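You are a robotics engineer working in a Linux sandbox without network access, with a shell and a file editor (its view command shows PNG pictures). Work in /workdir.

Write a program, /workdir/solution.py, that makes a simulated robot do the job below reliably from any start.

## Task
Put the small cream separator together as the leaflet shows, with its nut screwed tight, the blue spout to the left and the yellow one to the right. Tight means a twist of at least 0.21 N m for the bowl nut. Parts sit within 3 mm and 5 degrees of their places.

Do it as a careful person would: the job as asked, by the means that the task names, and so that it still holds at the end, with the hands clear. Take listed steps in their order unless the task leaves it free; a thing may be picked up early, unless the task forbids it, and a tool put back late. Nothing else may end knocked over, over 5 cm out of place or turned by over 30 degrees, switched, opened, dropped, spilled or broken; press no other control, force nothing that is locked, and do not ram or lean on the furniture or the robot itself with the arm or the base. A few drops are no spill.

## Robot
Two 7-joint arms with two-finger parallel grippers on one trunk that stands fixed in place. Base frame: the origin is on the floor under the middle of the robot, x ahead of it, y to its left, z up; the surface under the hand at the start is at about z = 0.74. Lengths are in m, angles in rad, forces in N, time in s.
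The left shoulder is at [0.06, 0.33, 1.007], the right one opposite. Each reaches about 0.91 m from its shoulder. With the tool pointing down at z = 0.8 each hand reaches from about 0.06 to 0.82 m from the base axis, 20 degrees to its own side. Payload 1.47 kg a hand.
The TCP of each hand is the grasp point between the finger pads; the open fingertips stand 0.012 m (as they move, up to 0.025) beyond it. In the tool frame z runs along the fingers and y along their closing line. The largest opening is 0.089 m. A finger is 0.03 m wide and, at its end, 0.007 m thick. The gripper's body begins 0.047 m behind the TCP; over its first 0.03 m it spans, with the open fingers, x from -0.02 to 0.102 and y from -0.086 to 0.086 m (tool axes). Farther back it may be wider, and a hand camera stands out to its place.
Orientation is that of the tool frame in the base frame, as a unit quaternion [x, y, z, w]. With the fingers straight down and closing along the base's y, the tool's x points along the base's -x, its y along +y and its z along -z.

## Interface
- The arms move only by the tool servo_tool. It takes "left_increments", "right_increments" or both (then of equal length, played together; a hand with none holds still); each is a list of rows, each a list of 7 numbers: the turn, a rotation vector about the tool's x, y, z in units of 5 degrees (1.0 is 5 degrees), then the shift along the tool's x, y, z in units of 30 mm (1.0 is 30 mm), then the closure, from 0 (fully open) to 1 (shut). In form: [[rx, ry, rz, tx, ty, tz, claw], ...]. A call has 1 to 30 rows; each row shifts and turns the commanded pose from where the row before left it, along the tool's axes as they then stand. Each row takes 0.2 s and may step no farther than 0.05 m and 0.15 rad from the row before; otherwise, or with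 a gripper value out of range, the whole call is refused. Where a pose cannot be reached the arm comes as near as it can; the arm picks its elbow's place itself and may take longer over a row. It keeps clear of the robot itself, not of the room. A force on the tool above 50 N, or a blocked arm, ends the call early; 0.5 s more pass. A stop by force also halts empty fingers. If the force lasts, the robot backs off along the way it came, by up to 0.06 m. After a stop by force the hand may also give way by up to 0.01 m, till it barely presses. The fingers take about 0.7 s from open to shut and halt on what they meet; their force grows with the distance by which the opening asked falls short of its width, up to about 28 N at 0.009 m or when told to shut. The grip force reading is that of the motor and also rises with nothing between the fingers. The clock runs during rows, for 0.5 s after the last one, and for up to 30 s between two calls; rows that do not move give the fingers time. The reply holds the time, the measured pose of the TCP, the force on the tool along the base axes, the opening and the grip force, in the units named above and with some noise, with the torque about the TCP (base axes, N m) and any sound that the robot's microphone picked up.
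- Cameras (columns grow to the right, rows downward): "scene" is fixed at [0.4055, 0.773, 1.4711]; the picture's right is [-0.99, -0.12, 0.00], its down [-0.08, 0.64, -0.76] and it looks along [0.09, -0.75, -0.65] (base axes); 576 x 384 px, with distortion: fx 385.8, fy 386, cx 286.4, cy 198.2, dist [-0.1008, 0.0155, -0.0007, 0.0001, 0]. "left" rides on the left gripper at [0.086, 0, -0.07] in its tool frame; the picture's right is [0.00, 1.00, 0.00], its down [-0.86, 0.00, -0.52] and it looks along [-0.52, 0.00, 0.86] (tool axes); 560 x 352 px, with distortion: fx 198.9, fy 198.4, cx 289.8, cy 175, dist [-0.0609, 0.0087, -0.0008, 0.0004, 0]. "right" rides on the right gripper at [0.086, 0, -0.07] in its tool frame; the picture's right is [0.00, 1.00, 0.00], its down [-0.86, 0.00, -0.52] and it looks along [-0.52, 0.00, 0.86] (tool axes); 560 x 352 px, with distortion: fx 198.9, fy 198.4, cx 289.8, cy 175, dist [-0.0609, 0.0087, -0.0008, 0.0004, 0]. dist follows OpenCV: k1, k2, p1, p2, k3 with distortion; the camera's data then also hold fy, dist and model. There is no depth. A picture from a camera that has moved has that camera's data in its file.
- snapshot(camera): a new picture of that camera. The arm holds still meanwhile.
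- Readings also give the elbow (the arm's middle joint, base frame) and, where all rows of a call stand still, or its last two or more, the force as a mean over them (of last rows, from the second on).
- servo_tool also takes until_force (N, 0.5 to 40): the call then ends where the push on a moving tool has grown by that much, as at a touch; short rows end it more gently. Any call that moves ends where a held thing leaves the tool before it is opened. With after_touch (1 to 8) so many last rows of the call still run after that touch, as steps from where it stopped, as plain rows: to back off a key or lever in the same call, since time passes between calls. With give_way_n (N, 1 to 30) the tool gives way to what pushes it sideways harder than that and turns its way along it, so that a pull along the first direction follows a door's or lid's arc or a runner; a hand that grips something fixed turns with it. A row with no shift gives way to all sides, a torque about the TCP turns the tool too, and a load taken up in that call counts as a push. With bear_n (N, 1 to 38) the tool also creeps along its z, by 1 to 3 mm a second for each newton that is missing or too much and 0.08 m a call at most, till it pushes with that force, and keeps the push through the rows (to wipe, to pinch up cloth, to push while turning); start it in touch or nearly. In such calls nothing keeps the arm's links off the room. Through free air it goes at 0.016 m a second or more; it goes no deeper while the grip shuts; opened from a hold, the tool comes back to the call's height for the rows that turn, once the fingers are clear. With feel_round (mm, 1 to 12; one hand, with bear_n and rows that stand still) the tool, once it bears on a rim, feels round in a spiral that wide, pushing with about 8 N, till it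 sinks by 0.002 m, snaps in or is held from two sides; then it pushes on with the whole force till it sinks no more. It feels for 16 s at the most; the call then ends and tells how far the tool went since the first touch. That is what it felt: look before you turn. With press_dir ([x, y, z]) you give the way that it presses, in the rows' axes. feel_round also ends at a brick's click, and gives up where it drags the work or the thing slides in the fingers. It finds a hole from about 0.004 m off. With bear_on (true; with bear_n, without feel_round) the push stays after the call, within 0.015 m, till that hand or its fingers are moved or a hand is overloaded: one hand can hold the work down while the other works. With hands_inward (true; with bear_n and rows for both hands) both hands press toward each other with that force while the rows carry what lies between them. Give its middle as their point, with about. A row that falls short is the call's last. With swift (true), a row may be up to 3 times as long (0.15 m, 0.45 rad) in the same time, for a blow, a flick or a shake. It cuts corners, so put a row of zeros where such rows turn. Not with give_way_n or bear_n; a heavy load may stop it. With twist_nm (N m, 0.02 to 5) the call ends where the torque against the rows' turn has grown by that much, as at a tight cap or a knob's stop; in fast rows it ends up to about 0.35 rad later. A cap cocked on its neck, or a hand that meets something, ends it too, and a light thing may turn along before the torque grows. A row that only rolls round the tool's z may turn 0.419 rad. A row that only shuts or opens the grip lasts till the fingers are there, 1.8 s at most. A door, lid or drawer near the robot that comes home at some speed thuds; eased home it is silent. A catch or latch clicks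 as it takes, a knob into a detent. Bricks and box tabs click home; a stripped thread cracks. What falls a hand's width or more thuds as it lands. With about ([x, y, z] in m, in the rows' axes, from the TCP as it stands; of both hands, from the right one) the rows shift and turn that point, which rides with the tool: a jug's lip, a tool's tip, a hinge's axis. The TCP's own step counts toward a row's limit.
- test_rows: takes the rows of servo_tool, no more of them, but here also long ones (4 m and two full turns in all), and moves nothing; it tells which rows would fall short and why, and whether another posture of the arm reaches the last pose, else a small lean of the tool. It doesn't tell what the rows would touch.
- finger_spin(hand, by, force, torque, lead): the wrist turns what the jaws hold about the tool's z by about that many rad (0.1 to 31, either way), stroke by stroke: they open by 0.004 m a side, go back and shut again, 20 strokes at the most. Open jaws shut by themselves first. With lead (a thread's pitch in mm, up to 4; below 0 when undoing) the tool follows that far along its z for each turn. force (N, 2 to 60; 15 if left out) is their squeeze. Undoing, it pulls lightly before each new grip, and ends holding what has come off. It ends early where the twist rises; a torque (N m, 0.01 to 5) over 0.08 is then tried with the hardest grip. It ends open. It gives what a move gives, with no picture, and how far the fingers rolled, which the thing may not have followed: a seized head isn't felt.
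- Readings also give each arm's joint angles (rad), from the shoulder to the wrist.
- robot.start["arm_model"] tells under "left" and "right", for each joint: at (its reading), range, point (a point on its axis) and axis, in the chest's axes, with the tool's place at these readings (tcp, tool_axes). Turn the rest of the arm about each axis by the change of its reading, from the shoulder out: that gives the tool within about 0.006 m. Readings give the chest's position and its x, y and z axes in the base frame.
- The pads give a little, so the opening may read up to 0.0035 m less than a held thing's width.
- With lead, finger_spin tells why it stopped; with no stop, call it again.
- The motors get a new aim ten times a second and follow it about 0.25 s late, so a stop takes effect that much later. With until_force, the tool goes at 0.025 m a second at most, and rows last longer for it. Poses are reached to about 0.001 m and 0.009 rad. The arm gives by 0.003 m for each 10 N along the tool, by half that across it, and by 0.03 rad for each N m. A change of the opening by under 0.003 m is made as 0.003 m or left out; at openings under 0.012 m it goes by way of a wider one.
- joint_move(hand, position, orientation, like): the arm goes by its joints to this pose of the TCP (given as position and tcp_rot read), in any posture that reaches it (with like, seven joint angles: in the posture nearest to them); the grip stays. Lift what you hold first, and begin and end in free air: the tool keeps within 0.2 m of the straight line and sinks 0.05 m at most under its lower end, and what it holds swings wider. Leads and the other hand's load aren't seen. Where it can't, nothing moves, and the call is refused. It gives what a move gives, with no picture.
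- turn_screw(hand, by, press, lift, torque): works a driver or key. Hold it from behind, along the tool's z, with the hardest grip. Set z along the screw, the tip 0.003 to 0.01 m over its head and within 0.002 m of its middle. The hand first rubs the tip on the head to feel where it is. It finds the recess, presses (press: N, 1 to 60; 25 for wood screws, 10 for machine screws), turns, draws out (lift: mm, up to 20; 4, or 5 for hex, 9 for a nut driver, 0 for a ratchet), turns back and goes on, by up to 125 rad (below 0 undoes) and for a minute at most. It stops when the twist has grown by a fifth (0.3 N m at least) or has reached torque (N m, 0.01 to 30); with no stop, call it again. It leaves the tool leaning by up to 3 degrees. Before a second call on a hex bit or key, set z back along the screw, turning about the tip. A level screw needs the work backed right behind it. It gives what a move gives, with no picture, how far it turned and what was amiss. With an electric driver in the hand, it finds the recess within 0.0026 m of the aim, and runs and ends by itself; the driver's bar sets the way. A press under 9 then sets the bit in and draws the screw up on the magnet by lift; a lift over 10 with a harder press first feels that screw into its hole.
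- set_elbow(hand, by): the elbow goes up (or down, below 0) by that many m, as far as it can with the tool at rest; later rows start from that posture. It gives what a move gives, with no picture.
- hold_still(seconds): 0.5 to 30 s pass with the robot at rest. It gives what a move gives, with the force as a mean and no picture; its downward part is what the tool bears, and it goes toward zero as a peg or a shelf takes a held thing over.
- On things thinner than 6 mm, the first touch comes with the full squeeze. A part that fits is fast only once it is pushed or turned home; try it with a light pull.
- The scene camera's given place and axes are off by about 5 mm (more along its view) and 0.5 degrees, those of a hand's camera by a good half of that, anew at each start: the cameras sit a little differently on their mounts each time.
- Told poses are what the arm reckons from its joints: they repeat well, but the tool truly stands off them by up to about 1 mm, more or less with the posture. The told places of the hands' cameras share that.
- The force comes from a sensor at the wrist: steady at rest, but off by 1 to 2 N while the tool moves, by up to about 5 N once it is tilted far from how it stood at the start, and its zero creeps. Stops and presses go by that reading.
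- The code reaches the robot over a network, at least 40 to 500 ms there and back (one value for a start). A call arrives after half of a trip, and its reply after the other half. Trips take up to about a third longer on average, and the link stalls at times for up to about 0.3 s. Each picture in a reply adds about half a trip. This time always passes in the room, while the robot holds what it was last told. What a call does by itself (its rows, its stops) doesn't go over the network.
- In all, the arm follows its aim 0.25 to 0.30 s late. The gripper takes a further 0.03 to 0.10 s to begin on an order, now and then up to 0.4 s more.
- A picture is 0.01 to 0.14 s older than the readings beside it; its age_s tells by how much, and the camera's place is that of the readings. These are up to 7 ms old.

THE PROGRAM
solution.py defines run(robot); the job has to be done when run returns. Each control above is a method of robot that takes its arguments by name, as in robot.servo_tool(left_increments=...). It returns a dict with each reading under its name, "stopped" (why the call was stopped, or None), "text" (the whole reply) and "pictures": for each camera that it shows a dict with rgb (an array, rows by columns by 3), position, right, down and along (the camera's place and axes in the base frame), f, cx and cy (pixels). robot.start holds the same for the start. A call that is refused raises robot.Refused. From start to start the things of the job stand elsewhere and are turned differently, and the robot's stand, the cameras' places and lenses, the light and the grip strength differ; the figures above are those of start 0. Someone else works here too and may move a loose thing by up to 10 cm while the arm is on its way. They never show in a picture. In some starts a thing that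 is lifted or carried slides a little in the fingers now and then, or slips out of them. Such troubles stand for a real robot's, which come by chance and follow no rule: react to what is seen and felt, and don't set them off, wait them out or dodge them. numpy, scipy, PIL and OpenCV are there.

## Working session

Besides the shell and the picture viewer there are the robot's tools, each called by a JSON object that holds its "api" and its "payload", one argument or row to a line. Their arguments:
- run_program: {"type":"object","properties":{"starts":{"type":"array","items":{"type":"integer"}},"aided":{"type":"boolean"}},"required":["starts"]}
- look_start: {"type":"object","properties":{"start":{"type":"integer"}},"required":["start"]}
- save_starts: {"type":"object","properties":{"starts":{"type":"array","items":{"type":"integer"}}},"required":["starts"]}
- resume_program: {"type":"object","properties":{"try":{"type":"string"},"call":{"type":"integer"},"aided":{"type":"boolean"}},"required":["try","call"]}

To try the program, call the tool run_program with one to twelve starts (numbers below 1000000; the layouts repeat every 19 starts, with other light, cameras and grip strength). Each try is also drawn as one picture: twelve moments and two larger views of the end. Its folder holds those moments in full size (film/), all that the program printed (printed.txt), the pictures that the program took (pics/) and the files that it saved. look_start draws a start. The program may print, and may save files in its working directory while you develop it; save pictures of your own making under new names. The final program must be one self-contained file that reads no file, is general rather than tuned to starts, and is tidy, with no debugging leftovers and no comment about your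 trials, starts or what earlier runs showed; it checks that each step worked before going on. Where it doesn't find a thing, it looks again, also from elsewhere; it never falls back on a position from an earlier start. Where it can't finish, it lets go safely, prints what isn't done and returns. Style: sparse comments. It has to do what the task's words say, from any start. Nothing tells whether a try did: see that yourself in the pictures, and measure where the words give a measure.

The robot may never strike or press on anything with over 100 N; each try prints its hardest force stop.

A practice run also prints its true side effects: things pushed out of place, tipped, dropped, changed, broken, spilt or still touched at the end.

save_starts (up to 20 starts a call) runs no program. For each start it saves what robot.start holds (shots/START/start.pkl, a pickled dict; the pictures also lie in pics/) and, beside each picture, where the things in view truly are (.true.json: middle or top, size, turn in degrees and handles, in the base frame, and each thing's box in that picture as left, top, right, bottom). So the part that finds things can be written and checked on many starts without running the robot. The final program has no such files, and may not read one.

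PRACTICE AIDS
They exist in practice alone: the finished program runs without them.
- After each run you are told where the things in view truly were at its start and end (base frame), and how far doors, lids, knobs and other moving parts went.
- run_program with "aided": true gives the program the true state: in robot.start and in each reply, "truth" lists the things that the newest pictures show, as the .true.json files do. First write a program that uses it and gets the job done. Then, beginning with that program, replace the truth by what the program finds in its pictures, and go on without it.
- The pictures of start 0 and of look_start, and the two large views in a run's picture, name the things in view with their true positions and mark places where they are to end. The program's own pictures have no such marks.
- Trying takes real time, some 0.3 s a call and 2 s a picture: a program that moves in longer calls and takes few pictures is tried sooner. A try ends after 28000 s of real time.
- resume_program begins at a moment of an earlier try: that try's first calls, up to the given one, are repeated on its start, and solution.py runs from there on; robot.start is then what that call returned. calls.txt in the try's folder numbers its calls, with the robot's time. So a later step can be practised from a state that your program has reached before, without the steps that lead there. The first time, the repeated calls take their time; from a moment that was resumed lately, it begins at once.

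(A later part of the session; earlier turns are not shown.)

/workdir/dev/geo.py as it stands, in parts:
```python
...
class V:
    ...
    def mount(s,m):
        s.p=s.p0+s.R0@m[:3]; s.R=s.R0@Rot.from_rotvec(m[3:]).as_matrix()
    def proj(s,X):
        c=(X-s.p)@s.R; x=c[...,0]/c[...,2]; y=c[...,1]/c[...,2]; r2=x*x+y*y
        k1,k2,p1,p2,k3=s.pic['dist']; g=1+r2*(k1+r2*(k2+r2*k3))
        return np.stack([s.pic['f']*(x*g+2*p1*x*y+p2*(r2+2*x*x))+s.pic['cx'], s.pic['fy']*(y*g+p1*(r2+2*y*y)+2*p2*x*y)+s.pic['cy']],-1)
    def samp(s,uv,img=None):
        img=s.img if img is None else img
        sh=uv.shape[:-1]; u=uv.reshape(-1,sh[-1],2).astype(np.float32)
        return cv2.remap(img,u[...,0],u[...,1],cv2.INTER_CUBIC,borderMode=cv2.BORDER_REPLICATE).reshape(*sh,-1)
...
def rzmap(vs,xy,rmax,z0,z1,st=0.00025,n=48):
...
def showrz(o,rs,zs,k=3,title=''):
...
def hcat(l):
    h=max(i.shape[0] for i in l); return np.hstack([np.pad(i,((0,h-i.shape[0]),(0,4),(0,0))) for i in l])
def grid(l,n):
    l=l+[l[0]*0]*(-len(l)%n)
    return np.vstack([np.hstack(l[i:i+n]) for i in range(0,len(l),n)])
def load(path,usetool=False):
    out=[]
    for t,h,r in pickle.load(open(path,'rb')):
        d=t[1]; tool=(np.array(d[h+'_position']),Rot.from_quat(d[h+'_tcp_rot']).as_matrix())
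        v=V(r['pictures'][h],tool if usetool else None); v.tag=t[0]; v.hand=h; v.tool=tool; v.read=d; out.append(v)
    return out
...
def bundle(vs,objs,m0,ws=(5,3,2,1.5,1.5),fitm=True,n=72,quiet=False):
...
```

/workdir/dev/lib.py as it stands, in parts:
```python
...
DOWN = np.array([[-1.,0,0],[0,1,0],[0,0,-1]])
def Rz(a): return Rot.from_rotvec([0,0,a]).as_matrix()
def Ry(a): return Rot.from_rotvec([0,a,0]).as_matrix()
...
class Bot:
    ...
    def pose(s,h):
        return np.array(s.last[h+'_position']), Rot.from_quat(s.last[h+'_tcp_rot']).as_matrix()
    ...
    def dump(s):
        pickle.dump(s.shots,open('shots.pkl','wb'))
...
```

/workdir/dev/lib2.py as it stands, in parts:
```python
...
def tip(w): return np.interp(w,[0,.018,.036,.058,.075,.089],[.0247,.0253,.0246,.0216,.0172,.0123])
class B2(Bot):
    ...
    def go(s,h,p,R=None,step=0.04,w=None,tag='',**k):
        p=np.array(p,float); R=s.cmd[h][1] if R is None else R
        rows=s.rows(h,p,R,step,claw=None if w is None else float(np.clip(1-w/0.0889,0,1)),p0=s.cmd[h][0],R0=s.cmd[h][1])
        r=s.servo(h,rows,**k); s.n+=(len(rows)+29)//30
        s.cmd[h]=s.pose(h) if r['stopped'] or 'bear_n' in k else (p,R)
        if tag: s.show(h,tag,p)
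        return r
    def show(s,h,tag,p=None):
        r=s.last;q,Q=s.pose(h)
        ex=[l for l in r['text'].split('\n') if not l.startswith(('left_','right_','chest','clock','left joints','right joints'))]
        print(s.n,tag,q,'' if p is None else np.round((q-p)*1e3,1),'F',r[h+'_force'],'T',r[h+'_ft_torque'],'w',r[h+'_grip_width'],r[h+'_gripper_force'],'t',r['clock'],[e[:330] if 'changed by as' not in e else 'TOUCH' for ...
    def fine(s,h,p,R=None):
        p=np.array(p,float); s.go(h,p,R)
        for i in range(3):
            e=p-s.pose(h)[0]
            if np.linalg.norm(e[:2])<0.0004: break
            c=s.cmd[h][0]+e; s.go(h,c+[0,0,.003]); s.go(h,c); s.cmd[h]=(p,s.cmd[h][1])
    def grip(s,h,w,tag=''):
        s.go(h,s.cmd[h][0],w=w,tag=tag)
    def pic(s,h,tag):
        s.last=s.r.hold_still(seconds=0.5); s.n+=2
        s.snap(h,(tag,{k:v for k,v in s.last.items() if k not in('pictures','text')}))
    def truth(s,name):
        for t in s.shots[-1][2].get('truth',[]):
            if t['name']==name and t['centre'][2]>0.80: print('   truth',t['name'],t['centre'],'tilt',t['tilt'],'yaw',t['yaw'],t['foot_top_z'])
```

{"api": "run_program", "payload": {
  "starts": [0],
  "aided": true
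}}

```text
start 0: the program ran to its end; ended at 369 s after 262 calls; force stops 0; side effects: cs nut is still touched; picture: runs/007_start0/film.png
truly, at the start (base frame, m): disc carrier middle [0.384, -0.011, 0.763], turned -21.0 degrees; cone disc middle [0.522, 0.377, 0.776], turned -97.0 degrees; cone disc middle [0.512, 0.292, 0.776], turned -97.0 degrees; cone disc middle [0.502, 0.208, 0.776], turned -97.0 degrees; cone disc middle [0.606, 0.367, 0.776], turned -97.0 degrees; cone disc middle [0.596, 0.282, 0.776], turned -97.0 degrees; necked disc middle [0.587, 0.198, 0.783], turned -97.0 degrees; bowl hood middle [0.36, 0.295, 0.771], turned -88.0 degrees; milk spout middle [0.709, -0.063, 0.754], turned -108.0 degrees; cream spout middle [0.476, -0.178, 0.754], turned -82.0 degrees; float chamber middle [0.425, -0.406, 0.763], turned -71.0 degrees; milk float middle [0.387, 0.105, 0.753], turned -28.0 degrees; milk tank middle [0.652, -0.307, 0.772], turned -116.0 degrees; bowl nut middle [0.434, 0.273, 0.746], turned 84.0 degrees; drying board middle [0.554, 0.287, 0.764], turned -97.0 degrees; small separator crank middle [0.615, 0.05, 0.771], turned to 0.0 degrees (shut 0.0, open 360.0)
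truly, at the end (base frame, m): bowl hood middle [0.531, 0.05, 0.863], turned -89.0 degrees; milk spout middle [0.709, -0.063, 0.754], turned -108.0 degrees; cream spout middle [0.476, -0.178, 0.754], turned -82.0 degrees; float chamber middle [0.425, -0.406, 0.763], turned -71.0 degrees; milk float middle [0.387, 0.105, 0.753], turned -28.0 degrees; milk tank middle [0.652, -0.307, 0.772], turned -116.0 degrees; bowl nut middle [0.53, 0.05, 0.919], turned 76.0 degrees; small separator crank middle [0.615, 0.05, 0.771], turned to 0.0 degrees (shut 0.0, open 360.0); drying board middle [0.554, 0.287, 0.764], turned -97.0 degrees; leaflet middle [0.897, 0.098, 0.873], turned -91.0 degrees
truly, parts that move: small separator crank turns from 0 (shut) to 360 (open) degrees: 0 at the start, 0 to 0 on the way, 0 at the end
 0 yaw -137.0 [0.844, 0.86]
   truth cone disc [0.53, 0.05, 0.848] tilt 0 yaw -143.0 [0.84, 0.856]
   truth cone disc [0.53, 0.05, 0.844] tilt 0 yaw -137.0 [0.836, 0.852]
   truth cone disc [0.53, 0.05, 0.86] tilt 0 yaw -136.0 [0.852, 0.868]
   truth cone disc [0.53, 0.05, 0.856] tilt 0 yaw -137.0 [0.848, 0.864]
188 grasp necked disc [0.5871 0.1978 0.8118] [ 0.1 -0.2  0.4] F [0.0, -0.3, 0.1] T [0.04, -0.01, 0.0] w 0.027 28.1 t 265.6 []
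189 lift [0.5868 0.1976 0.8423] [-0.2 -0.4  0.9] F [-0.1, 0.1, -0.3] T [-0.01, -0.03, -0.01] w 0.027 28.0 t 267.2 []
   truth necked disc [0.587, 0.197, 0.94] tilt 0 yaw -97.0 [0.925, 0.956]
   truth necked disc [0.53, 0.05, 0.926] tilt 0 yaw 173.0 [0.911, 0.942]
  foot at 0.8596733333333333
199 down [0.5304 0.0497 0.9036]  F [0.0, -0.4, 0.1] T [0.06, -0.02, 0.0] w 0.027 28.2 t 283.6 []
  foot at 0.8564733333333333
200 down [0.5306 0.0496 0.9004]  F [0.1, 0.0, 0.6] T [-0.01, -0.03, 0.01] w 0.027 28.1 t 285.3 ['TOUCH']
   truth necked disc [0.53, 0.05, 0.871] tilt 0 yaw 173.0 [0.856, 0.887]
203 open [0.5306 0.0496 0.9004] [0. 0. 0.] F [0.1, 0.2, 0.2] T [-0.02, -0.01, 0.01] w 0.035 0.1 t 288.9 []
   truth necked disc [0.53, 0.05, 0.871] tilt 0 yaw 173.0 [0.856, 0.887]
214 grasp bowl hood [0.3597 0.2944 0.8138] [-0.3 -0.1 -0.5] F [0.3, -0.5, 0.9] T [0.08, 0.02, -0.01] w 0.0365 27.6 t 303.3 []
215 lift [0.3594 0.2947 0.8437] [-0.6  0.2 -0.6] F [0.2, 0.1, -0.8] T [-0.02, 0.01, 0.0] w 0.0365 27.5 t 304.9 []
   truth bowl hood [0.36, 0.295, 0.956] tilt 0 yaw -89.0 [0.925, 0.987]
   truth bowl hood [0.53, 0.05, 0.944] tilt 0 yaw -89.0 [0.913, 0.975]
  foot at 0.8399727272727272
229 down [0.5307 0.0498 0.9143]  F [0.3, -0.1, -1.1] T [0.01, 0.03, -0.01] w 0.0365 28.0 t 327.4 []
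  foot at 0.8315727272727272
230 down [0.5308 0.0495 0.9059]  F [0.7, 0.1, 0.1] T [-0.05, 0.05, 0.0] w 0.0365 27.8 t 330.1 ['TOUCH']
   truth bowl hood [0.531, 0.05, 0.863] tilt 0 yaw -89.0 [0.832, 0.894]
233 open [0.5308 0.0495 0.9058] [ 0.   0.  -0.1] F [0.6, 0.1, 0.1] T [-0.02, 0.07, 0.0] w 0.0448 0.1 t 333.2 []
   truth bowl hood [0.531, 0.05, 0.863] tilt 0 yaw -89.0 [0.832, 0.894]
248 grasp bowl nut [0.4333 0.2727 0.7663] [-0.9 -0.1 -0.5] F [0.8, -0.2, -0.5] T [0.01, 0.09, -0.01] w 0.0296 27.8 t 351.3 []
249 lift [0.4334 0.2729 0.797 ] [-0.8  0.1  0.2] F [0.2, -0.1, -1.1] T [0.02, 0.01, -0.01] w 0.0296 28.7 t 352.9 []
   truth bowl nut [0.434, 0.273, 0.932] tilt 0 yaw 76.0 [0.926, 0.939]
   truth bowl nut [0.53, 0.05, 0.919] tilt 0 yaw 76.0 [0.913, 0.926]
```

```bash
cd /workdir; grep -v "lift\|^   truth" runs/007_start0/printed.txt | cut -c1-170 | head -32; grep "truth disc carr" runs/007_start0/printed.txt; tail -3 runs/007_start0/calls.txt; cd dev; python3 -c "
from geo import *
vs=load('../runs/007_start0/shots.pkl')
print([(i,v.tag) for i,v in enumerate(vs)])
l=[cv2.rotate(cv2.resize(vs[i].rgb[90:350,160:420,::-1],None,fx=1.5,fy=1.5,interpolation=cv2.INTER_CUBIC),cv2.ROTATE_180) for i in (2,3,5,7,8,29,32,34,37,39,41,42)]
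cv2.imwrite('../v/a.png',grid(l,4))"
```

```text
10 grasp disc carrier [ 0.3834 -0.0103  0.79  ] [-0.4  0.5  0.7] F [0.2, 0.0, 0.5] T [0.0, 0.02, 0.0] w 0.0194 27.8 t 16.0 []
  foot at 0.8391388888888889
25 down [0.5297 0.0504 0.8884]  F [-0.2, -0.1, -0.2] T [0.01, -0.04, 0.0] w 0.0194 27.7 t 37.6 []
  foot at 0.8326388888888889
26 down [0.53   0.0499 0.8819]  F [0.5, 0.0, 0.5] T [0.0, 0.02, 0.01] w 0.0194 27.9 t 40.1 ['TOUCH']
29 open [0.53   0.0499 0.8818] [ 0.   0.  -0.1] F [0.1, -0.3, 0.4] T [0.05, 0.01, 0.01] w 0.0262 0.0 t 43.2 []
44 grasp cone disc [0.5015 0.2077 0.7876] [-0.5 -0.3  0.1] F [-0.2, -0.3, 0.3] T [0.05, -0.03, 0.0] w 0.0547 26.9 t 61.6 []
  foot at 0.8423909090909092
59 down [0.5305 0.0502 0.8624]  F [-0.2, 0.1, 0.5] T [-0.01, -0.05, 0.01] w 0.0547 28.0 t 83.5 []
  foot at 0.8392909090909091
60 down [0.5304 0.0501 0.8593]  F [-0.9, 0.0, 0.9] T [0.03, -0.08, 0.01] w 0.0547 28.0 t 85.4 ['TOUCH']
63 open [0.53   0.0501 0.8593] [-0.4  0.   0. ] F [-0.3, -0.4, 0.3] T [0.06, -0.06, 0.01] w 0.0619 0.1 t 88.4 []
72 grasp cone disc [0.5117 0.2922 0.7881] [-0.3  0.2  0.6] F [-0.5, -0.7, 0.1] T [0.1, -0.09, 0.0] w 0.0547 27.6 t 100.8 []
  foot at 0.8450909090909091
83 down [0.5298 0.0494 0.8651]  F [0.0, -0.3, -0.3] T [0.05, -0.02, 0.0] w 0.0543 26.4 t 118.4 []
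  foot at 0.8408909090909091
84 down [0.5301 0.0499 0.8609]  F [-0.3, 0.0, 0.2] T [0.02, -0.04, 0.0] w 0.0543 27.0 t 120.3 ['TOUCH']
87 open [0.5297 0.0499 0.8609] [-0.4  0.   0. ] F [0.0, 0.0, 0.0] T [0.0, -0.02, 0.0] w 0.0616 0.0 t 123.5 []
102 grasp cone disc [0.5219 0.3773 0.7873] [-0.1  0.3 -0.2] F [-0.4, 0.1, 0.2] T [-0.01, -0.08, 0.01] w 0.0547 27.8 t 142.8 []
  foot at 0.8491909090909091
113 down [0.53   0.0498 0.8692]  F [-0.1, 0.2, -0.5] T [-0.02, -0.03, 0.0] w 0.0547 28.4 t 160.8 []
  foot at 0.8438909090909091
114 down [0.5301 0.0499 0.8639]  F [-0.4, -0.3, 0.6] T [0.04, -0.08, 0.0] w 0.0547 27.9 t 162.9 ['TOUCH']
117 open [0.5301 0.0499 0.8639] [0. 0. 0.] F [-0.5, -0.2, 0.2] T [0.05, -0.09, 0.01] w 0.0619 0.1 t 166.0 []
132 grasp cone disc [0.5956 0.2819 0.788 ] [-0.4 -0.1  0.5] F [0.0, -0.4, 0.1] T [0.07, -0.02, 0.0] w 0.0547 27.5 t 185.2 []
  foot at 0.8517909090909092
143 down [0.5303 0.05   0.8718]  F [0.0, -0.5, 0.0] T [0.1, -0.01, 0.01] w 0.0547 27.9 t 202.4 []
  foot at 0.8481909090909091
144 down [0.5306 0.0497 0.8682]  F [-0.4, -0.5, 0.5] T [0.08, -0.04, 0.0] w 0.0547 27.8 t 204.1 ['TOUCH']
147 open [0.5306 0.0496 0.8683] [ 0.  -0.1  0.1] F [-0.4, -0.6, 0.1] T [0.09, -0.01, 0.0] w 0.0619 0.0 t 207.2 []
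158 grasp cone disc [0.6064 0.3672 0.7872] [ 0.4  0.2 -0.3] F [-0.4, -0.5, 0.3] T [0.09, -0.07, -0.01] w 0.0547 27.6 t 223.7 []
  foot at 0.8558909090909091
   truth disc carrier [0.384, -0.01, 0.948] tilt 0 yaw -20.0 [0.925, 0.971]
   truth disc carrier [0.53, 0.05, 0.934] tilt 0 yaw -20.0 [0.911, 0.957]
   truth disc carrier [0.53, 0.049, 0.855] tilt 0 yaw -20.0 [0.832, 0.878]
   truth disc carrier [0.53, 0.049, 0.855] tilt 0 yaw -20.0 [0.832, 0.878]
260 366.5 s servo_tool
261 367.9 s hold_still
262 368.2 s snapshot
[(0, 'pre disc carrier'), (1, 'held disc carrier'), (2, 'over disc carrier'), (3, 'seat disc carrier'), (4, 'after disc carrier'), (5, 'pre cone disc'), (6, 'held cone disc'), (7, 'over cone disc'), (8, 'seat cone disc'), (9, 'after cone disc'), (10, 'pre cone disc'), (11, 'held cone disc'), (12, 'over cone disc'), (13, 'seat cone disc'), (14, 'after cone disc'), (15, 'pre cone disc'), (16, 'held cone disc'), (17, 'over cone disc'), (18, 'seat cone disc'), (19, 'after cone disc'), (20, 'pre cone disc'), (21, 'held cone disc'), (22, 'over cone disc'), (23, 'seat cone disc'), (24, 'after cone disc'), (25, 'pre cone disc'), (26, 'held cone disc'), (27, 'over cone disc'), (28, 'seat cone disc'), (29, 'after cone disc'), (30, 'pre necked disc'), (31, 'held necked disc'), (32, 'over necked disc'), (33, 'seat necked disc'), (34, 'after necked disc'), (35, 'pre bowl hood'), (36, 'held bowl hood'), (37, 'over bowl hood'), (38, 'seat bowl hood'), (39, 'after bowl hood'), (40, 'pre bowl nut'), (41, 'held bowl nut'), (42, 'over bowl nut')]
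```

View /workdir/v/a.png

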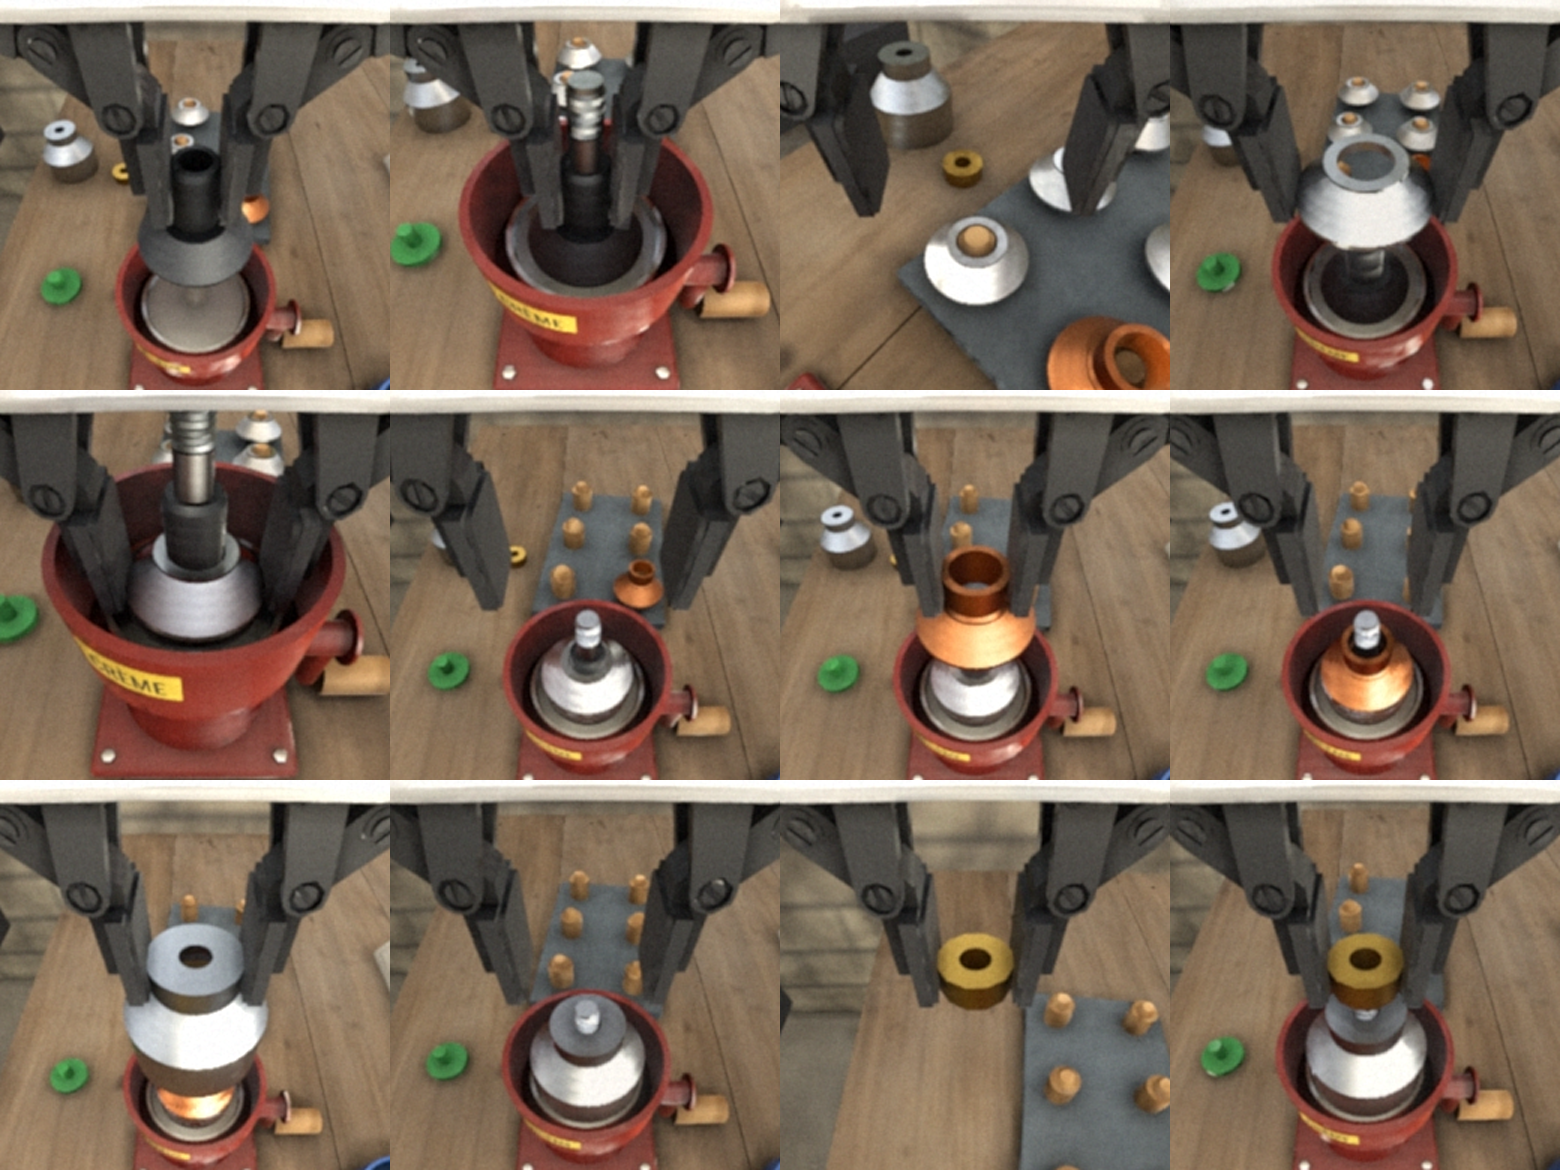

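```bash
cd /workdir; cat > dev/e5.py <<'EOF'
def run(robot):
    b=B2(robot); h='left'; S=np.array([0.5302,0.0498]); b.claw[h]=1
    off=0.0268
    p=b.cmd[h][0]
    r=b.go(h,[p[0],p[1],0.89+off],step=0.001,until_force=3,tag='touch'); print('foot',b.pose(h)[0][2]-off)
    b.pic(h,'nut0'); b.truth('bowl nut')
    for i in range(3):
        rows=[[0,0,4,0,0,0,1]]*3
        b.last=robot.servo_tool(left_increments=rows,bear_n=5,twist_nm=0.3); b.show(h,'turn')
        b.pic(h,'nut1'); b.truth('bowl nut')
        if b.last['left_joint angles'][6]<-2: break
    for i in range(4):
        b.last=robot.finger_spin(hand=h,by=6.28,force=20,torque=0.3,lead=2); b.show(h,'spin'); print(b.last['left_joint angles'],[k for k in b.last if not k.startswith(('left_','right_'))])
        b.pic(h,'nut2'); b.truth('bowl nut')
    b.dump()
EOF
cat dev/lib.py dev/lib2.py dev/e5.py > solution.py
```

```text
(no output)
```

{"api": "resume_program", "payload": {
  "try": "runs/007_start0",
  "call": 261,
  "aided": true
}}

```text
start 0: the program ran to its end; ended at 493 s after 18 calls; force stops 0; side effects: none; picture: runs/008_start0/film.png
truly, at the start (base frame, m): disc carrier middle [0.384, -0.011, 0.763], turned -21.0 degrees; cone disc middle [0.522, 0.377, 0.776], turned -97.0 degrees; cone disc middle [0.512, 0.292, 0.776], turned -97.0 degrees; cone disc middle [0.502, 0.208, 0.776], turned -97.0 degrees; cone disc middle [0.606, 0.367, 0.776], turned -97.0 degrees; cone disc middle [0.596, 0.282, 0.776], turned -97.0 degrees; necked disc middle [0.587, 0.198, 0.783], turned -97.0 degrees; bowl hood middle [0.36, 0.295, 0.771], turned -88.0 degrees; milk spout middle [0.709, -0.063, 0.754], turned -108.0 degrees; cream spout middle [0.476, -0.178, 0.754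], turned -82.0 degrees; float chamber middle [0.425, -0.406, 0.763], turned -71.0 degrees; milk float middle [0.387, 0.105, 0.753], turned -28.0 degrees; milk tank middle [0.652, -0.307, 0.772], turned -116.0 degrees; bowl nut middle [0.434, 0.273, 0.746], turned 84.0 degrees; drying board middle [0.554, 0.287, 0.764], turned -97.0 degrees; small separator crank middle [0.615, 0.05, 0.771], turned to 0.0 degrees (shut 0.0, open 360.0)
truly, at the end (base frame, m): bowl hood middle [0.531, 0.05, 0.863], turned -89.0 degrees; milk spout middle [0.709, -0.063, 0.754], turned -108.0 degrees; cream spout middle [0.476, -0.178, 0.754], turned -82.0 degrees; float chamber middle [0.425, -0.406, 0.763], turned -71.0 degrees; milk float middle [0.387, 0.105, 0.753], turned -28.0 degrees; milk tank middle [0.652, -0.307, 0.772], turned -116.0 degrees; bowl nut middle [0.53, 0.05, 0.903], turned 20.0 degrees; small separator crank middle [0.615, 0.05, 0.771], turned to 0.0 degrees (shut 0.0, open 360.0); drying board middle [0.554, 0.287, 0.764], turned -97.0 degrees; leaflet middle [0.897, 0.098, 0.873], turned -91.0 degrees
truly, parts that move: small separator crank turns from 0 (shut) to 360 (open) degrees: 0 at the start, 0 to 0 on the way, 0 at the end
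1 touch [0.5303 0.0496 0.9296] [-0.2  0.  12.8] F [-1.1, 0.5, 0.1] T [0.02, 0.08, 0.01] w 0.0293 28.3 t 370.9 ['TOUCH']
foot 0.9027999999999999
   truth bowl nut [0.53, 0.05, 0.909] tilt 0 yaw 76.0 [0.903, 0.916]
3 turn [0.53   0.0497 0.9293]  F [-4.0, 1.7, 5.9] T [0.06, 0.1, 0.03] w 0.0293 28.0 t 374.1 []
   truth bowl nut [0.53, 0.05, 0.909] tilt 0 yaw 16.0 [0.903, 0.916]
5 spin [0.5302 0.0497 0.9291]  F [0.3, 0.2, -0.2] T [-0.04, 0.03, -0.01] w 0.0445 0.1 t 403.0 ['fingers rolled: 6.283', 'strokes: 3']
[0.309, 0.298, 0.26, 1.784, -0.094, 1.072, -2.014] ['stopped', 'text', 'clock', 'chest position', 'chest axes', 'fingers rolled', 'strokes', 'truth', 'pictures']
   truth bowl nut [0.53, 0.05, 0.908] tilt 0 yaw 16.0 [0.901, 0.914]
7 spin [0.5305 0.0502 0.9268]  F [0.9, 0.1, -1.0] T [-0.03, 0.1, -0.01] w 0.0445 0.1 t 432.2 ['fingers rolled: 6.283', 'strokes: 3']
[0.218, 0.304, 0.358, 1.794, -0.124, 1.058, -1.993] ['stopped', 'text', 'clock', 'chest position', 'chest axes', 'fingers rolled', 'strokes', 'truth', 'pictures']
   truth bowl nut [0.53, 0.05, 0.906] tilt 0 yaw 16.0 [0.9, 0.913]
9 spin [0.5301 0.05   0.9254]  F [0.1, 0.1, -0.3] T [-0.02, -0.01, 0.0] w 0.0445 0.1 t 461.5 ['fingers rolled: 6.283', 'strokes: 3']
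[0.169, 0.304, 0.415, 1.808, -0.148, 1.044, -1.969] ['stopped', 'text', 'clock', 'chest position', 'chest axes', 'fingers rolled', 'strokes', 'truth', 'pictures']
   truth bowl nut [0.53, 0.05, 0.905] tilt 0 yaw 16.0 [0.898, 0.911]
11 spin [0.5297 0.0501 0.9237]  F [0.7, 0.2, -0.3] T [-0.04, 0.08, -0.01] w 0.0445 0.1 t 491.5 ['fingers rolled: 6.283', 'strokes: 3']
[0.143, 0.304, 0.443, 1.819, -0.159, 1.031, -1.892] ['stopped', 'text', 'clock', 'chest position', 'chest axes', 'fingers rolled', 'strokes', 'truth', 'pictures']
   truth bowl nut [0.53, 0.05, 0.903] tilt 0 yaw 20.0 [0.897, 0.91]
```

```bash
cd /workdir; cat > dev/e5.py <<'EOF'
def run(robot):
    b=B2(robot); h='left'; S=np.array([0.5302,0.0498]); b.claw[h]=1
    for i in range(2):
        b.last=robot.finger_spin(hand=h,by=20,force=20,torque=0.3,lead=1.5); b.show(h,'spin'); print(b.last['left_joint angles'],{k:v for k,v in b.last.items() if not k.startswith(('left_','right_','truth','text','chest'))})
        b.pic(h,'nut2'); b.truth('bowl nut')
    b.cmd[h]=b.pose(h)
    b.grip(h,0,'grip')
    b.last=robot.hold_still(seconds=1); b.show(h,'still')
    for i in range(6):
        b.last=robot.servo_tool(left_increments=[[0,0,.1,0,0,0,1]]*2); b.show(h,'turn'); print(Rot.from_matrix(b.pose(h)[1]@DOWN.T).as_rotvec(degrees=True))
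        if abs(b.last['left_ft_torque'][2])>0.33: break
    b.pic(h,'nut2'); b.truth('bowl nut')
    b.cmd[h]=b.pose(h)
    b.grip(h,0.045,'open')
    b.go(h,[*S,0.97]); b.pic(h,'after nut')
    b.go(h,[.3,.4,1.05]); 
    b.dump()
EOF
cat dev/lib.py dev/lib2.py dev/e5.py > solution.py
```

```text
(no output)
```

{"api": "resume_program", "payload": {
  "try": "runs/008_start0",
  "call": 278,
  "aided": true
}}

```text
start 0: the program ran to its end; ended at 584 s after 18 calls; force stops 0; side effects: none; picture: runs/009_start0/film.png
truly, at the start (base frame, m): disc carrier middle [0.384, -0.011, 0.763], turned -21.0 degrees; cone disc middle [0.522, 0.377, 0.776], turned -97.0 degrees; cone disc middle [0.512, 0.292, 0.776], turned -97.0 degrees; cone disc middle [0.502, 0.208, 0.776], turned -97.0 degrees; cone disc middle [0.606, 0.367, 0.776], turned -97.0 degrees; cone disc middle [0.596, 0.282, 0.776], turned -97.0 degrees; necked disc middle [0.587, 0.198, 0.783], turned -97.0 degrees; bowl hood middle [0.36, 0.295, 0.771], turned -88.0 degrees; milk spout middle [0.709, -0.063, 0.754], turned -108.0 degrees; cream spout middle [0.476, -0.178, 0.754], turned -82.0 degrees; float chamber middle [0.425, -0.406, 0.763], turned -71.0 degrees; milk float middle [0.387, 0.105, 0.753], turned -28.0 degrees; milk tank middle [0.652, -0.307, 0.772], turned -116.0 degrees; bowl nut middle [0.434, 0.273, 0.746], turned 84.0 degrees; drying board middle [0.554, 0.287, 0.764], turned -97.0 degrees; small separator crank middle [0.615, 0.05, 0.771], turned to 0.0 degrees (shut 0.0, open 360.0)
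truly, at the end (base frame, m): bowl hood middle [0.531, 0.05, 0.863], turned -89.0 degrees; milk spout middle [0.709, -0.063, 0.754], turned -108.0 degrees; cream spout middle [0.476, -0.178, 0.754], turned -82.0 degrees; float chamber middle [0.425, -0.406, 0.763], turned -71.0 degrees; milk float middle [0.387, 0.105, 0.753], turned -28.0 degrees; milk tank middle [0.652, -0.307, 0.772], turned -116.0 degrees; bowl nut middle [0.53, 0.05, 0.9], turned 59.0 degrees; drying board middle [0.554, 0.287, 0.764], turned -97.0 degrees
truly, parts that move: small separator crank turns from 0 (shut) to 360 (open) degrees: 0 at the start, 0 to 0 on the way, 0 at the end
0 spin [0.5296 0.0497 0.9214]  F [0.6, 0.3, -0.4] T [-0.05, 0.06, 0.0] w 0.0445 0.1 t 552.6 ['fingers rolled: 12.619', 'strokes: 6']
[0.194, 0.295, 0.386, 1.831, -0.136, 1.012, -1.185] {'stopped': None, 'clock': 552.6, 'fingers rolled': 12.619, 'strokes': 6, 'pictures': {}}
   truth bowl nut [0.53, 0.05, 0.9] tilt 0 yaw 60.0 [0.894, 0.907]
2 spin [0.5298 0.0498 0.9214]  F [0.2, 0.6, -0.5] T [-0.09, 0.01, -0.01] w 0.0445 0.2 t 566.1 ['fingers rolled: 0.017', 'strokes: 2', 'stopped: the twist at the wrist rose to the torque asked for']
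[0.187, 0.304, 0.391, 1.819, -0.134, 1.028, -1.232] {'stopped': 'the twist at the wrist rose to the torque asked for', 'clock': 566.1, 'fingers rolled': 0.017, 'strokes': 2, 'pictures': {}}
   truth bowl nut [0.53, 0.05, 0.9] tilt 0 yaw 60.0 [0.894, 0.907]
5 grip [0.5299 0.0498 0.9214] [0.  0.  0.1] F [1.0, 0.2, -0.5] T [0.01, 0.29, 0.06] w 0.0293 27.5 t 569.4 []
5 still [0.5299 0.0498 0.9213]  F [0.3, 0.5, 0.0] T [0.05, 0.31, 0.09] w 0.0293 28.0 t 571.2 []
5 turn [0.5299 0.0498 0.9213]  F [0.0, 0.4, -0.3] T [-0.14, 0.02, 0.33] w 0.0293 28.1 t 572.4 []
[-0.8589 -0.2454 73.0052]
5 turn [0.5299 0.0499 0.9212]  F [-0.4, 1.1, 0.2] T [-0.01, 0.23, 0.33] w 0.0293 28.0 t 573.7 []
[-0.9797 -0.7348 71.7657]
5 turn [0.5299 0.0499 0.9212]  F [-0.2, 0.4, -0.9] T [-0.11, 0.0, 0.41] w 0.0293 28.2 t 574.9 []
[-0.9776 -0.4888 70.8736]
   truth bowl nut [0.53, 0.05, 0.9] tilt 0 yaw 59.0 [0.894, 0.907]
8 open [0.5299 0.0499 0.9211] [ 0.   0.  -0.1] F [-0.1, 0.6, -0.6] T [-0.1, -0.04, 0.01] w 0.0445 0.0 t 578.0 []
```

```bash
cd /workdir/dev; cat > m3.py <<'EOF'
from geo import *
vs=load('../runs/004_start0/shots.pkl',0)
for v in vs: v.mount(np.load(f'mount_{v.hand}.npy'))
cr=[v for v in vs if v.tag=='cream']
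o={'cream':[.4724,-.152,[[.049,.768,1,0],[.046,.768,1,0]]]}
bundle(cr,o,np.load('mount_right.npy'),fitm=False)
a=showrz(*rzmap(cr,o['cream'][:2],.054,.736,.775),3,'cream')
def side(v,xy,r0,r1,z0,z1,k=8000):
    # resample the picture on the vertical plane through the axis that faces the camera
    d=np.array(xy)-v.p[:2];d/=np.linalg.norm(d);t=np.array([d[1],-d[0]])
    U,Z=np.meshgrid(np.arange(r0,r1,1/k),np.arange(z1,z0,-1/k))
    im=v.samp(v.proj(np.stack([xy[0]+U*t[0],xy[1]+U*t[1],Z],-1)),v.rgb[...,::-1].copy())
    im=np.ascontiguousarray(im)
    for r in np.arange(np.ceil(r0*100)/100,r1,.01):
        for z in np.arange(.74,z1,.01): cv2.circle(im,(int((r-r0)*k),int((z1-z)*k)),2,(0,255,0) if abs(r)>.001 else (0,0,255),-1)
    return im
T=lambda t:[v for v in vs if v.tag==t]
cv2.imwrite('../v/a.png',np.vstack([hcat([a,side(T('tank')[-1],(.652,-.3063),-.07,.01,.725,.81,6000),side(T('chamber')[-1],(.4258,-.405),-.055,.01,.72,.795,7000)])]))
EOF
python3 m3.py
```

```text
mount [  0.8265  -1.0961   0.1974 -10.5421   3.2652   0.7806] med 0.44091591645568007
cream [ 0.4727 -0.152 ] [(49.05, 28.0), (45.91, 28.0)]
cream [((26.8), (24.8), (6.5)), ((26.0), (22.5), (6.4)), ((46.0), (28.0), (6.2)), ((49.0), (27.5), (5.6)), ((46.8), (29.5), (5.3)), ((48.8), (5.3), (4.7)), ((47.8), (1.5), (4.1)), ((33.2), (20.5), (4.1)), ((40.5), (14.0), (3.8)), ((39.0), (10.3), (3.6))]
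```

View /workdir/v/a.png

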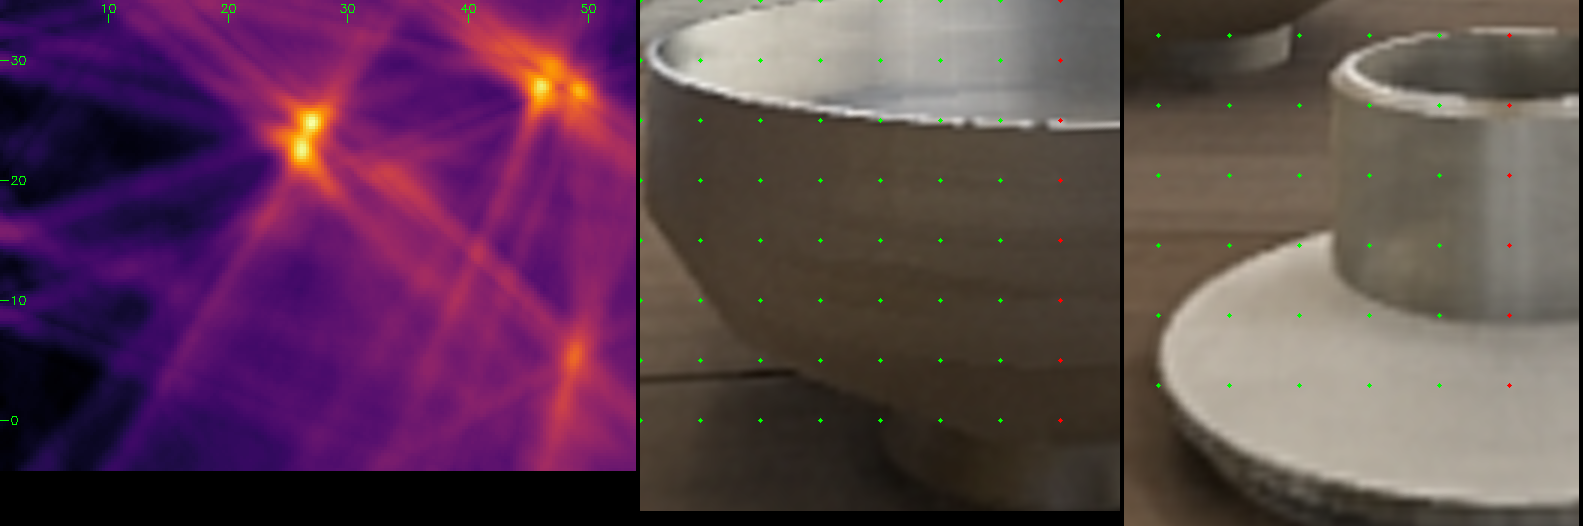

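```bash
cd /workdir; tail -2 runs/009_start0/calls.txt; cat > dev/e6.py <<'EOF'
def run(robot):
    b=B2(robot); h='right'; S=np.array([0.5302,0.0500])
    def yawto(p,y0,y1,tilt=0):
        n=max(1,int(abs(y1-y0)//100)+1)
        for y in np.linspace(y0,y1,n+1)[1:]: b.go(h,p,Rz(np.radians(y))@Ry(np.radians(tilt))@DOWN)
    def put(name,c,cy,goff,w,tz,seat,yaw0,yaw1,yawprev,tilt=0,opening=.016,clear=.915):
        # c ring centre; goff grasp offset in world at pick
        z=0.74+tz+tip(w); off=z-0.74; xy=np.array(c)+goff
        yawto([*(xy-[.04,.02]),0.97],yawprev,yaw0,tilt); b.grip(h,w+opening)
        b.fine(h,[*xy,z+0.05]); b.pic(h,'pre '+name)
        b.go(h,[*xy,z],step=0.003,until_force=4,tag='down');  b.pic(h,'at '+name); b.grip(h,0,'grasp '+name)
        b.go(h,[*xy,z+0.03],step=0.01,tag='lift')
        b.go(h,[*(xy-[.03,.015]),clear+.015+off]); b.pic(h,'held '+name); b.show(h,'held'); print(b.last['right_mean force']); b.truth(name)
        g=(Rz(np.radians(yaw1-yaw0))@[*goff,0])[:2]
        yawto([*(S+g),clear+.015+off],yaw0,yaw1,tilt); b.fine(h,[*(S+g),clear+off]); b.pic(h,'over '+name); b.truth(name)
        b.fine(h,[*(S+g),seat+off+.014]); b.pic(h,'near '+name)
        r=b.go(h,[*(S+g),seat+off-0.012],step=0.0015,until_force=3); print('  foot at',b.pose(h)[0][2]-off); b.show(h,'down')
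        b.pic(h,'seat '+name); b.truth(name)
        b.grip(h,w+0.007,'open')
        b.go(h,[*(S+g),clear+off+.01]); b.pic(h,'after '+name); b.truth(name)
    u=lambda a:np.array([np.cos(np.radians(a)),np.sin(np.radians(a))])
    yawto([.45,-.2,1.0],0,-108)
    put('milk spout',np.array([.709,-.063])-.026*u(-108),0,.068*u(-108),.017,.006,.857,-108,-270,-108)
    put('cream spout',[.4727,-.152],0,.068*u(-82),.017,.006,.880,-82,-90,-270)
    put('float chamber',[.4258,-.4058],0,np.zeros(2),.051,.025,.902,-180,-180,-90)
    b.go(h,[.45,-.1,1.02])
    put('milk float',[.387,.105],0,np.zeros(2),.013,.012,.915,-180,-180,-180,clear=.955)
    put('milk tank',[.652,-.3065],0,.0635*u(180),.003,.046,.943,-90,-45,-180,clear=.96,opening=.025)
    b.go(h,[.3,-.4,1.1]); b.pic('left','end')
    b.dump()
EOF
cat dev/lib.py dev/lib2.py dev/e6.py > solution.py
```

```text
295 580.9 s snapshot
296 584.3 s servo_tool
```

{"api": "resume_program", "payload": {
  "try": "runs/009_start0",
  "call": 297,
  "aided": true
}}

```text
refused: call: 1 to 296 in that try
```

{"api": "resume_program", "payload": {
  "try": "runs/009_start0",
  "call": 296,
  "aided": true
}}

```text
start 0: the program ran to its end; ended at 874 s after 205 calls; force stops 0; side effects: cs float is still touched; picture: runs/010_start0/film.png
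truly, at the start (base frame, m): disc carrier middle [0.384, -0.011, 0.763], turned -21.0 degrees; cone disc middle [0.522, 0.377, 0.776], turned -97.0 degrees; cone disc middle [0.512, 0.292, 0.776], turned -97.0 degrees; cone disc middle [0.502, 0.208, 0.776], turned -97.0 degrees; cone disc middle [0.606, 0.367, 0.776], turned -97.0 degrees; cone disc middle [0.596, 0.282, 0.776], turned -97.0 degrees; necked disc middle [0.587, 0.198, 0.783], turned -97.0 degrees; bowl hood middle [0.36, 0.295, 0.771], turned -88.0 degrees; milk spout middle [0.709, -0.063, 0.754], turned -108.0 degrees; cream spout middle [0.476, -0.178, 0.754], turned -82.0 degrees; float chamber middle [0.425, -0.406, 0.763], turned -71.0 degrees; milk float middle [0.387, 0.105, 0.753], turned -28.0 degrees; milk tank middle [0.652, -0.307, 0.772], turned -116.0 degrees; bowl nut middle [0.434, 0.273, 0.746], turned 84.0 degrees; drying board middle [0.554, 0.287, 0.764], turned -97.0 degrees; small separator crank middle [0.615, 0.05, 0.771], turned to 0.0 degrees (shut 0.0, open 360.0)
truly, at the end (base frame, m): milk spout middle [0.53, 0.076, 0.87], turned 90.0 degrees; cream spout middle [0.53, 0.023, 0.892], turned -90.0 degrees; float chamber middle [0.478, -0.317, 0.763], turned 175.0 degrees; milk float middle [0.299, -0.4, 1.082], turned 108.0 degrees; milk tank middle [0.654, -0.306, 0.772], turned -115.0 degrees; bowl nut middle [0.53, 0.05, 0.9], turned 59.0 degrees; drying board middle [0.554, 0.287, 0.764], turned -97.0 degrees
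truly, parts that move: small separator crank turns from 0 (shut) to 360 (open) degrees: 0 at the start, 0 to 0 on the way, 0 at the end
, -0.4, -0.8] T [0.07, -0.01, -0.01] w 0.0521 28.1 t 732.2 []
105 held [ 0.3965 -0.42    0.9783]  F [-0.1, -0.2, -0.9] T [0.03, -0.01, -0.01] w 0.0521 28.2 t 735.4 []
[-0.14, -0.22, -0.83]
   truth float chamber [0.396, -0.42, 0.953] tilt 0 yaw -71.0 [0.93, 0.976]
   truth float chamber [0.53, 0.05, 0.937] tilt 0 yaw -71.0 [0.914, 0.961]
  foot at 0.9006454545454545
115 down [0.5312 0.0501 0.9482]  F [-0.3, -0.4, 0.4] T [0.09, -0.06, 0.0] w 0.0521 28.0 t 752.2 ['TOUCH']
   truth float chamber [0.53, 0.05, 0.923] tilt 0 yaw -71.0 [0.9, 0.946]
118 open [0.5312 0.0502 0.9482] [0.  0.1 0. ] F [-0.2, -0.4, 0.2] T [0.07, -0.04, 0.0] w 0.0581 0.1 t 755.3 []
   truth float chamber [0.53, 0.05, 0.923] tilt 0 yaw -71.0 [0.9, 0.946]
128 down [0.3869 0.1048 0.7779] [-0.1 -0.2  0.8] F [-0.2, -0.1, -0.1] T [0.02, -0.04, 0.0] w 0.0289 0.0 t 773.9 []
131 grasp milk float [0.3867 0.105  0.777 ] [-0.3  0.  -0.1] F [-0.4, -0.1, 0.0] T [0.01, -0.05, -0.01] w 0.0129 27.9 t 777.1 []
132 lift [0.3861 0.1048 0.8076] [-0.9 -0.2  0.5] F [-0.4, -0.2, -0.5] T [0.03, -0.05, -0.01] w 0.0129 28.0 t 778.8 []
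135 held [0.3562 0.0895 1.0069]  F [-0.3, -0.3, -0.2] T [0.05, -0.05, -0.01] w 0.0129 28.0 t 782.3 []
[-0.24, -0.23, -0.28]
   truth milk float [0.357, 0.089, 0.983] tilt 0 yaw -28.0 [0.97, 0.996]
   truth milk float [0.531, 0.049, 0.969] tilt 0 yaw -28.0 [0.956, 0.982]
  foot at 0.9177666666666666
151 down [0.5299 0.0495 0.9549]  F [-0.4, -0.2, 0.3] T [0.0, -0.04, -0.01] w 0.0129 28.2 t 803.4 ['TOUCH']
   truth milk float [0.53, 0.05, 0.931] tilt 0 yaw -28.0 [0.918, 0.944]
154 open [0.53   0.0495 0.9551] [0.1 0.  0.2] F [-0.2, -0.3, 0.1] T [0.05, -0.08, -0.02] w 0.0186 0.0 t 806.5 []
   truth milk float [0.53, 0.05, 0.978] tilt 0 yaw -28.0 [0.965, 0.991]
169 down [ 0.5892 -0.3058  0.8592] [ 0.7  0.7 48.4] F [-0.1, 0.0, 0.5] T [0.09, -0.05, 0.01] w 0.0262 0.0 t 826.9 ['TOUCH']
172 grasp milk tank [ 0.5891 -0.3059  0.8589] [-0.1 -0.1 -0.3] F [-0.7, -0.2, 2.4] T [0.05, -0.05, -0.01] w 0.0129 28.1 t 830.9 []
173 lift [ 0.59   -0.3068  0.8542] [ 1.5 -0.3 13.4] F [-9.7, 0.6, 27.4] T [0.04, 0.09, -0.01] w 0.0129 27.4 t 832.2 []
176 held [ 0.558  -0.3215  1.0436]  F [-0.1, -0.2, -0.3] T [0.03, -0.02, 0.0] w 0.0129 27.7 t 835.8 []
[-0.23, -0.29, -0.19]
  foot at 0.9315999999999999
196 down [0.4852 0.0051 1.0024]  F [-0.2, -0.2, 0.0] T [0.03, -0.03, 0.0] w 0.0129 27.7 t 861.9 []
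199 open [0.4852 0.005  1.0024] [-0.1 -0.1  0.6] F [-0.4, -0.3, 0.2] T [0.05, -0.05, 0.0] w 0.0129 17.2 t 865.3 []
```

```bash
cd /workdir; head -32 runs/010_start0/printed.txt | cut -c1-170; cd dev; python3 -c "
from geo import *
vs=load('../runs/010_start0/shots.pkl')
print([(i,v.tag) for i,v in enumerate(vs)])
l=[cv2.rotate(vs[i].rgb[...,::-1],cv2.ROTATE_180) for i in (1,4,6,11,13,18,20,25,26)]
cv2.imwrite('../v/a.png',grid(l,3))"
```

```text
10 down [ 0.6962 -0.1027  0.7715] [0.2 0.2 0.2] F [0.0, -0.4, 0.0] T [0.05, 0.01, 0.0] w 0.0327 0.0 t 606.3 []
13 grasp milk spout [ 0.6962 -0.1026  0.7716] [0.2 0.3 0.3] F [0.1, -0.2, -0.1] T [0.01, 0.02, 0.01] w 0.016 28.3 t 609.3 []
14 lift [ 0.6959 -0.1035  0.8013] [-0.1 -0.6  0. ] F [-0.2, -0.2, -1.1] T [0.0, -0.01, 0.0] w 0.016 27.8 t 611.0 []
17 held [ 0.6661 -0.1177  0.9618]  F [-0.2, -0.1, -0.8] T [-0.02, -0.01, 0.01] w 0.016 28.0 t 614.2 []
[-0.28, -0.18, -0.66]
   truth milk spout [0.679, -0.078, 0.944] tilt 0 yaw -108.0 [0.93, 0.958]
   truth milk spout [0.531, 0.075, 0.929] tilt 0 yaw 90.0 [0.915, 0.944]
  foot at 0.8560333333333333
38 down [0.5306 0.1184 0.8873]  F [-0.2, -0.2, 0.3] T [0.04, -0.09, 0.0] w 0.016 27.7 t 643.3 ['TOUCH']
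   truth milk spout [0.531, 0.076, 0.87] tilt 0 yaw 90.0 [0.856, 0.884]
41 open [0.5295 0.1182 0.8874] [-1.1 -0.2  0.1] F [-0.2, -0.1, 0.1] T [0.02, -0.05, -0.01] w 0.0243 0.1 t 646.4 []
   truth milk spout [0.53, 0.076, 0.87] tilt 0 yaw 90.0 [0.856, 0.884]
57 down [ 0.482  -0.2191  0.7725] [-0.2  0.2  1.2] F [-0.4, -0.4, 0.0] T [0.06, -0.06, 0.01] w 0.0323 0.0 t 671.8 []
60 grasp cream spout [ 0.4819 -0.219   0.7728] [-0.3  0.3  1.5] F [-0.3, -0.2, 0.0] T [0.02, -0.06, 0.0] w 0.016 27.9 t 675.1 []
61 lift [ 0.4821 -0.2192  0.8028] [-0.1  0.1  1.5] F [-0.3, -0.1, -1.0] T [-0.01, -0.05, -0.01] w 0.016 28.1 t 676.7 []
64 held [ 0.4529 -0.2334  0.9624]  F [-0.4, 0.0, -0.8] T [-0.02, -0.07, 0.0] w 0.016 28.1 t 679.9 []
[-0.23, -0.07, -0.77]
   truth cream spout [0.447, -0.193, 0.944] tilt 0 yaw -82.0 [0.93, 0.958]
   truth cream spout [0.53, 0.023, 0.928] tilt 0 yaw -90.0 [0.913, 0.942]
  foot at 0.8796333333333334
80 down [ 0.5306 -0.0181  0.9109]  F [-0.3, -0.4, 0.1] T [0.07, -0.02, 0.0] w 0.016 28.0 t 701.5 ['TOUCH']
   truth cream spout [0.53, 0.023, 0.892] tilt 0 yaw -90.0 [0.878, 0.906]
83 open [ 0.5306 -0.0181  0.9109] [0. 0. 0.] F [-0.4, -0.2, -0.2] T [0.03, -0.05, -0.01] w 0.0243 0.1 t 704.5 []
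   truth cream spout [0.53, 0.023, 0.892] tilt 0 yaw -90.0 [0.878, 0.906]
98 down [ 0.4259 -0.4054  0.7884] [0.1 0.4 0.8] F [-0.3, -0.2, 0.1] T [0.03, -0.04, 0.0] w 0.0669 0.0 t 726.7 []
101 grasp float chamber [ 0.4259 -0.4055  0.7883] [0.1 0.3 0.7] F [-0.3, -0.1, 0.0] T [0.02, -0.04, 0.01] w 0.0521 28.2 t 730.5 []
102 lift [ 0.4264 -0.4055  0.818 ] [0.6 0.3 0.4] F [-0.2, -0.4, -0.8] T [0.07, -0.01, -0.01] w 0.0521 28.1 t 732.2 []
105 held [ 0.3965 -0.42    0.9783]  F [-0.1, -0.2, -0.9] T [0.03, -0.01, -0.01] w 0.0521 28.2 t 735.4 []
[-0.14, -0.22, -0.83]
   truth float chamber [0.396, -0.42, 0.953] tilt 0 yaw -71.0 [0.93, 0.976]
   truth float chamber [0.53, 0.05, 0.937] tilt 0 yaw -71.0 [0.914, 0.961]
  foot at 0.9006454545454545
[(0, 'pre milk spout'), (1, 'at milk spout'), (2, 'held milk spout'), (3, 'over milk spout'), (4, 'near milk spout'), (5, 'seat milk spout'), (6, 'after milk spout'), (7, 'pre cream spout'), (8, 'at cream spout'), (9, 'held cream spout'), (10, 'over cream spout'), (11, 'near cream spout'), (12, 'seat cream spout'), (13, 'after cream spout'), (14, 'pre float chamber'), (15, 'at float chamber'), (16, 'held float chamber'), (17, 'over float chamber'), (18, 'near float chamber'), (19, 'seat float chamber'), (20, 'after float chamber'), (21, 'pre milk float'), (22, 'at milk float'), (23, 'held milk float'), (24, 'over milk float'), (25, 'near milk float'), (26, 'seat milk float'), (27, 'after milk float'), (28, 'pre milk tank'), (29, 'at milk tank'), (30, 'held milk tank'), (31, 'over milk tank'), (32, 'near milk tank'), (33, 'seat milk tank'), (34, 'after milk tank'), (35, 'end')]
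```

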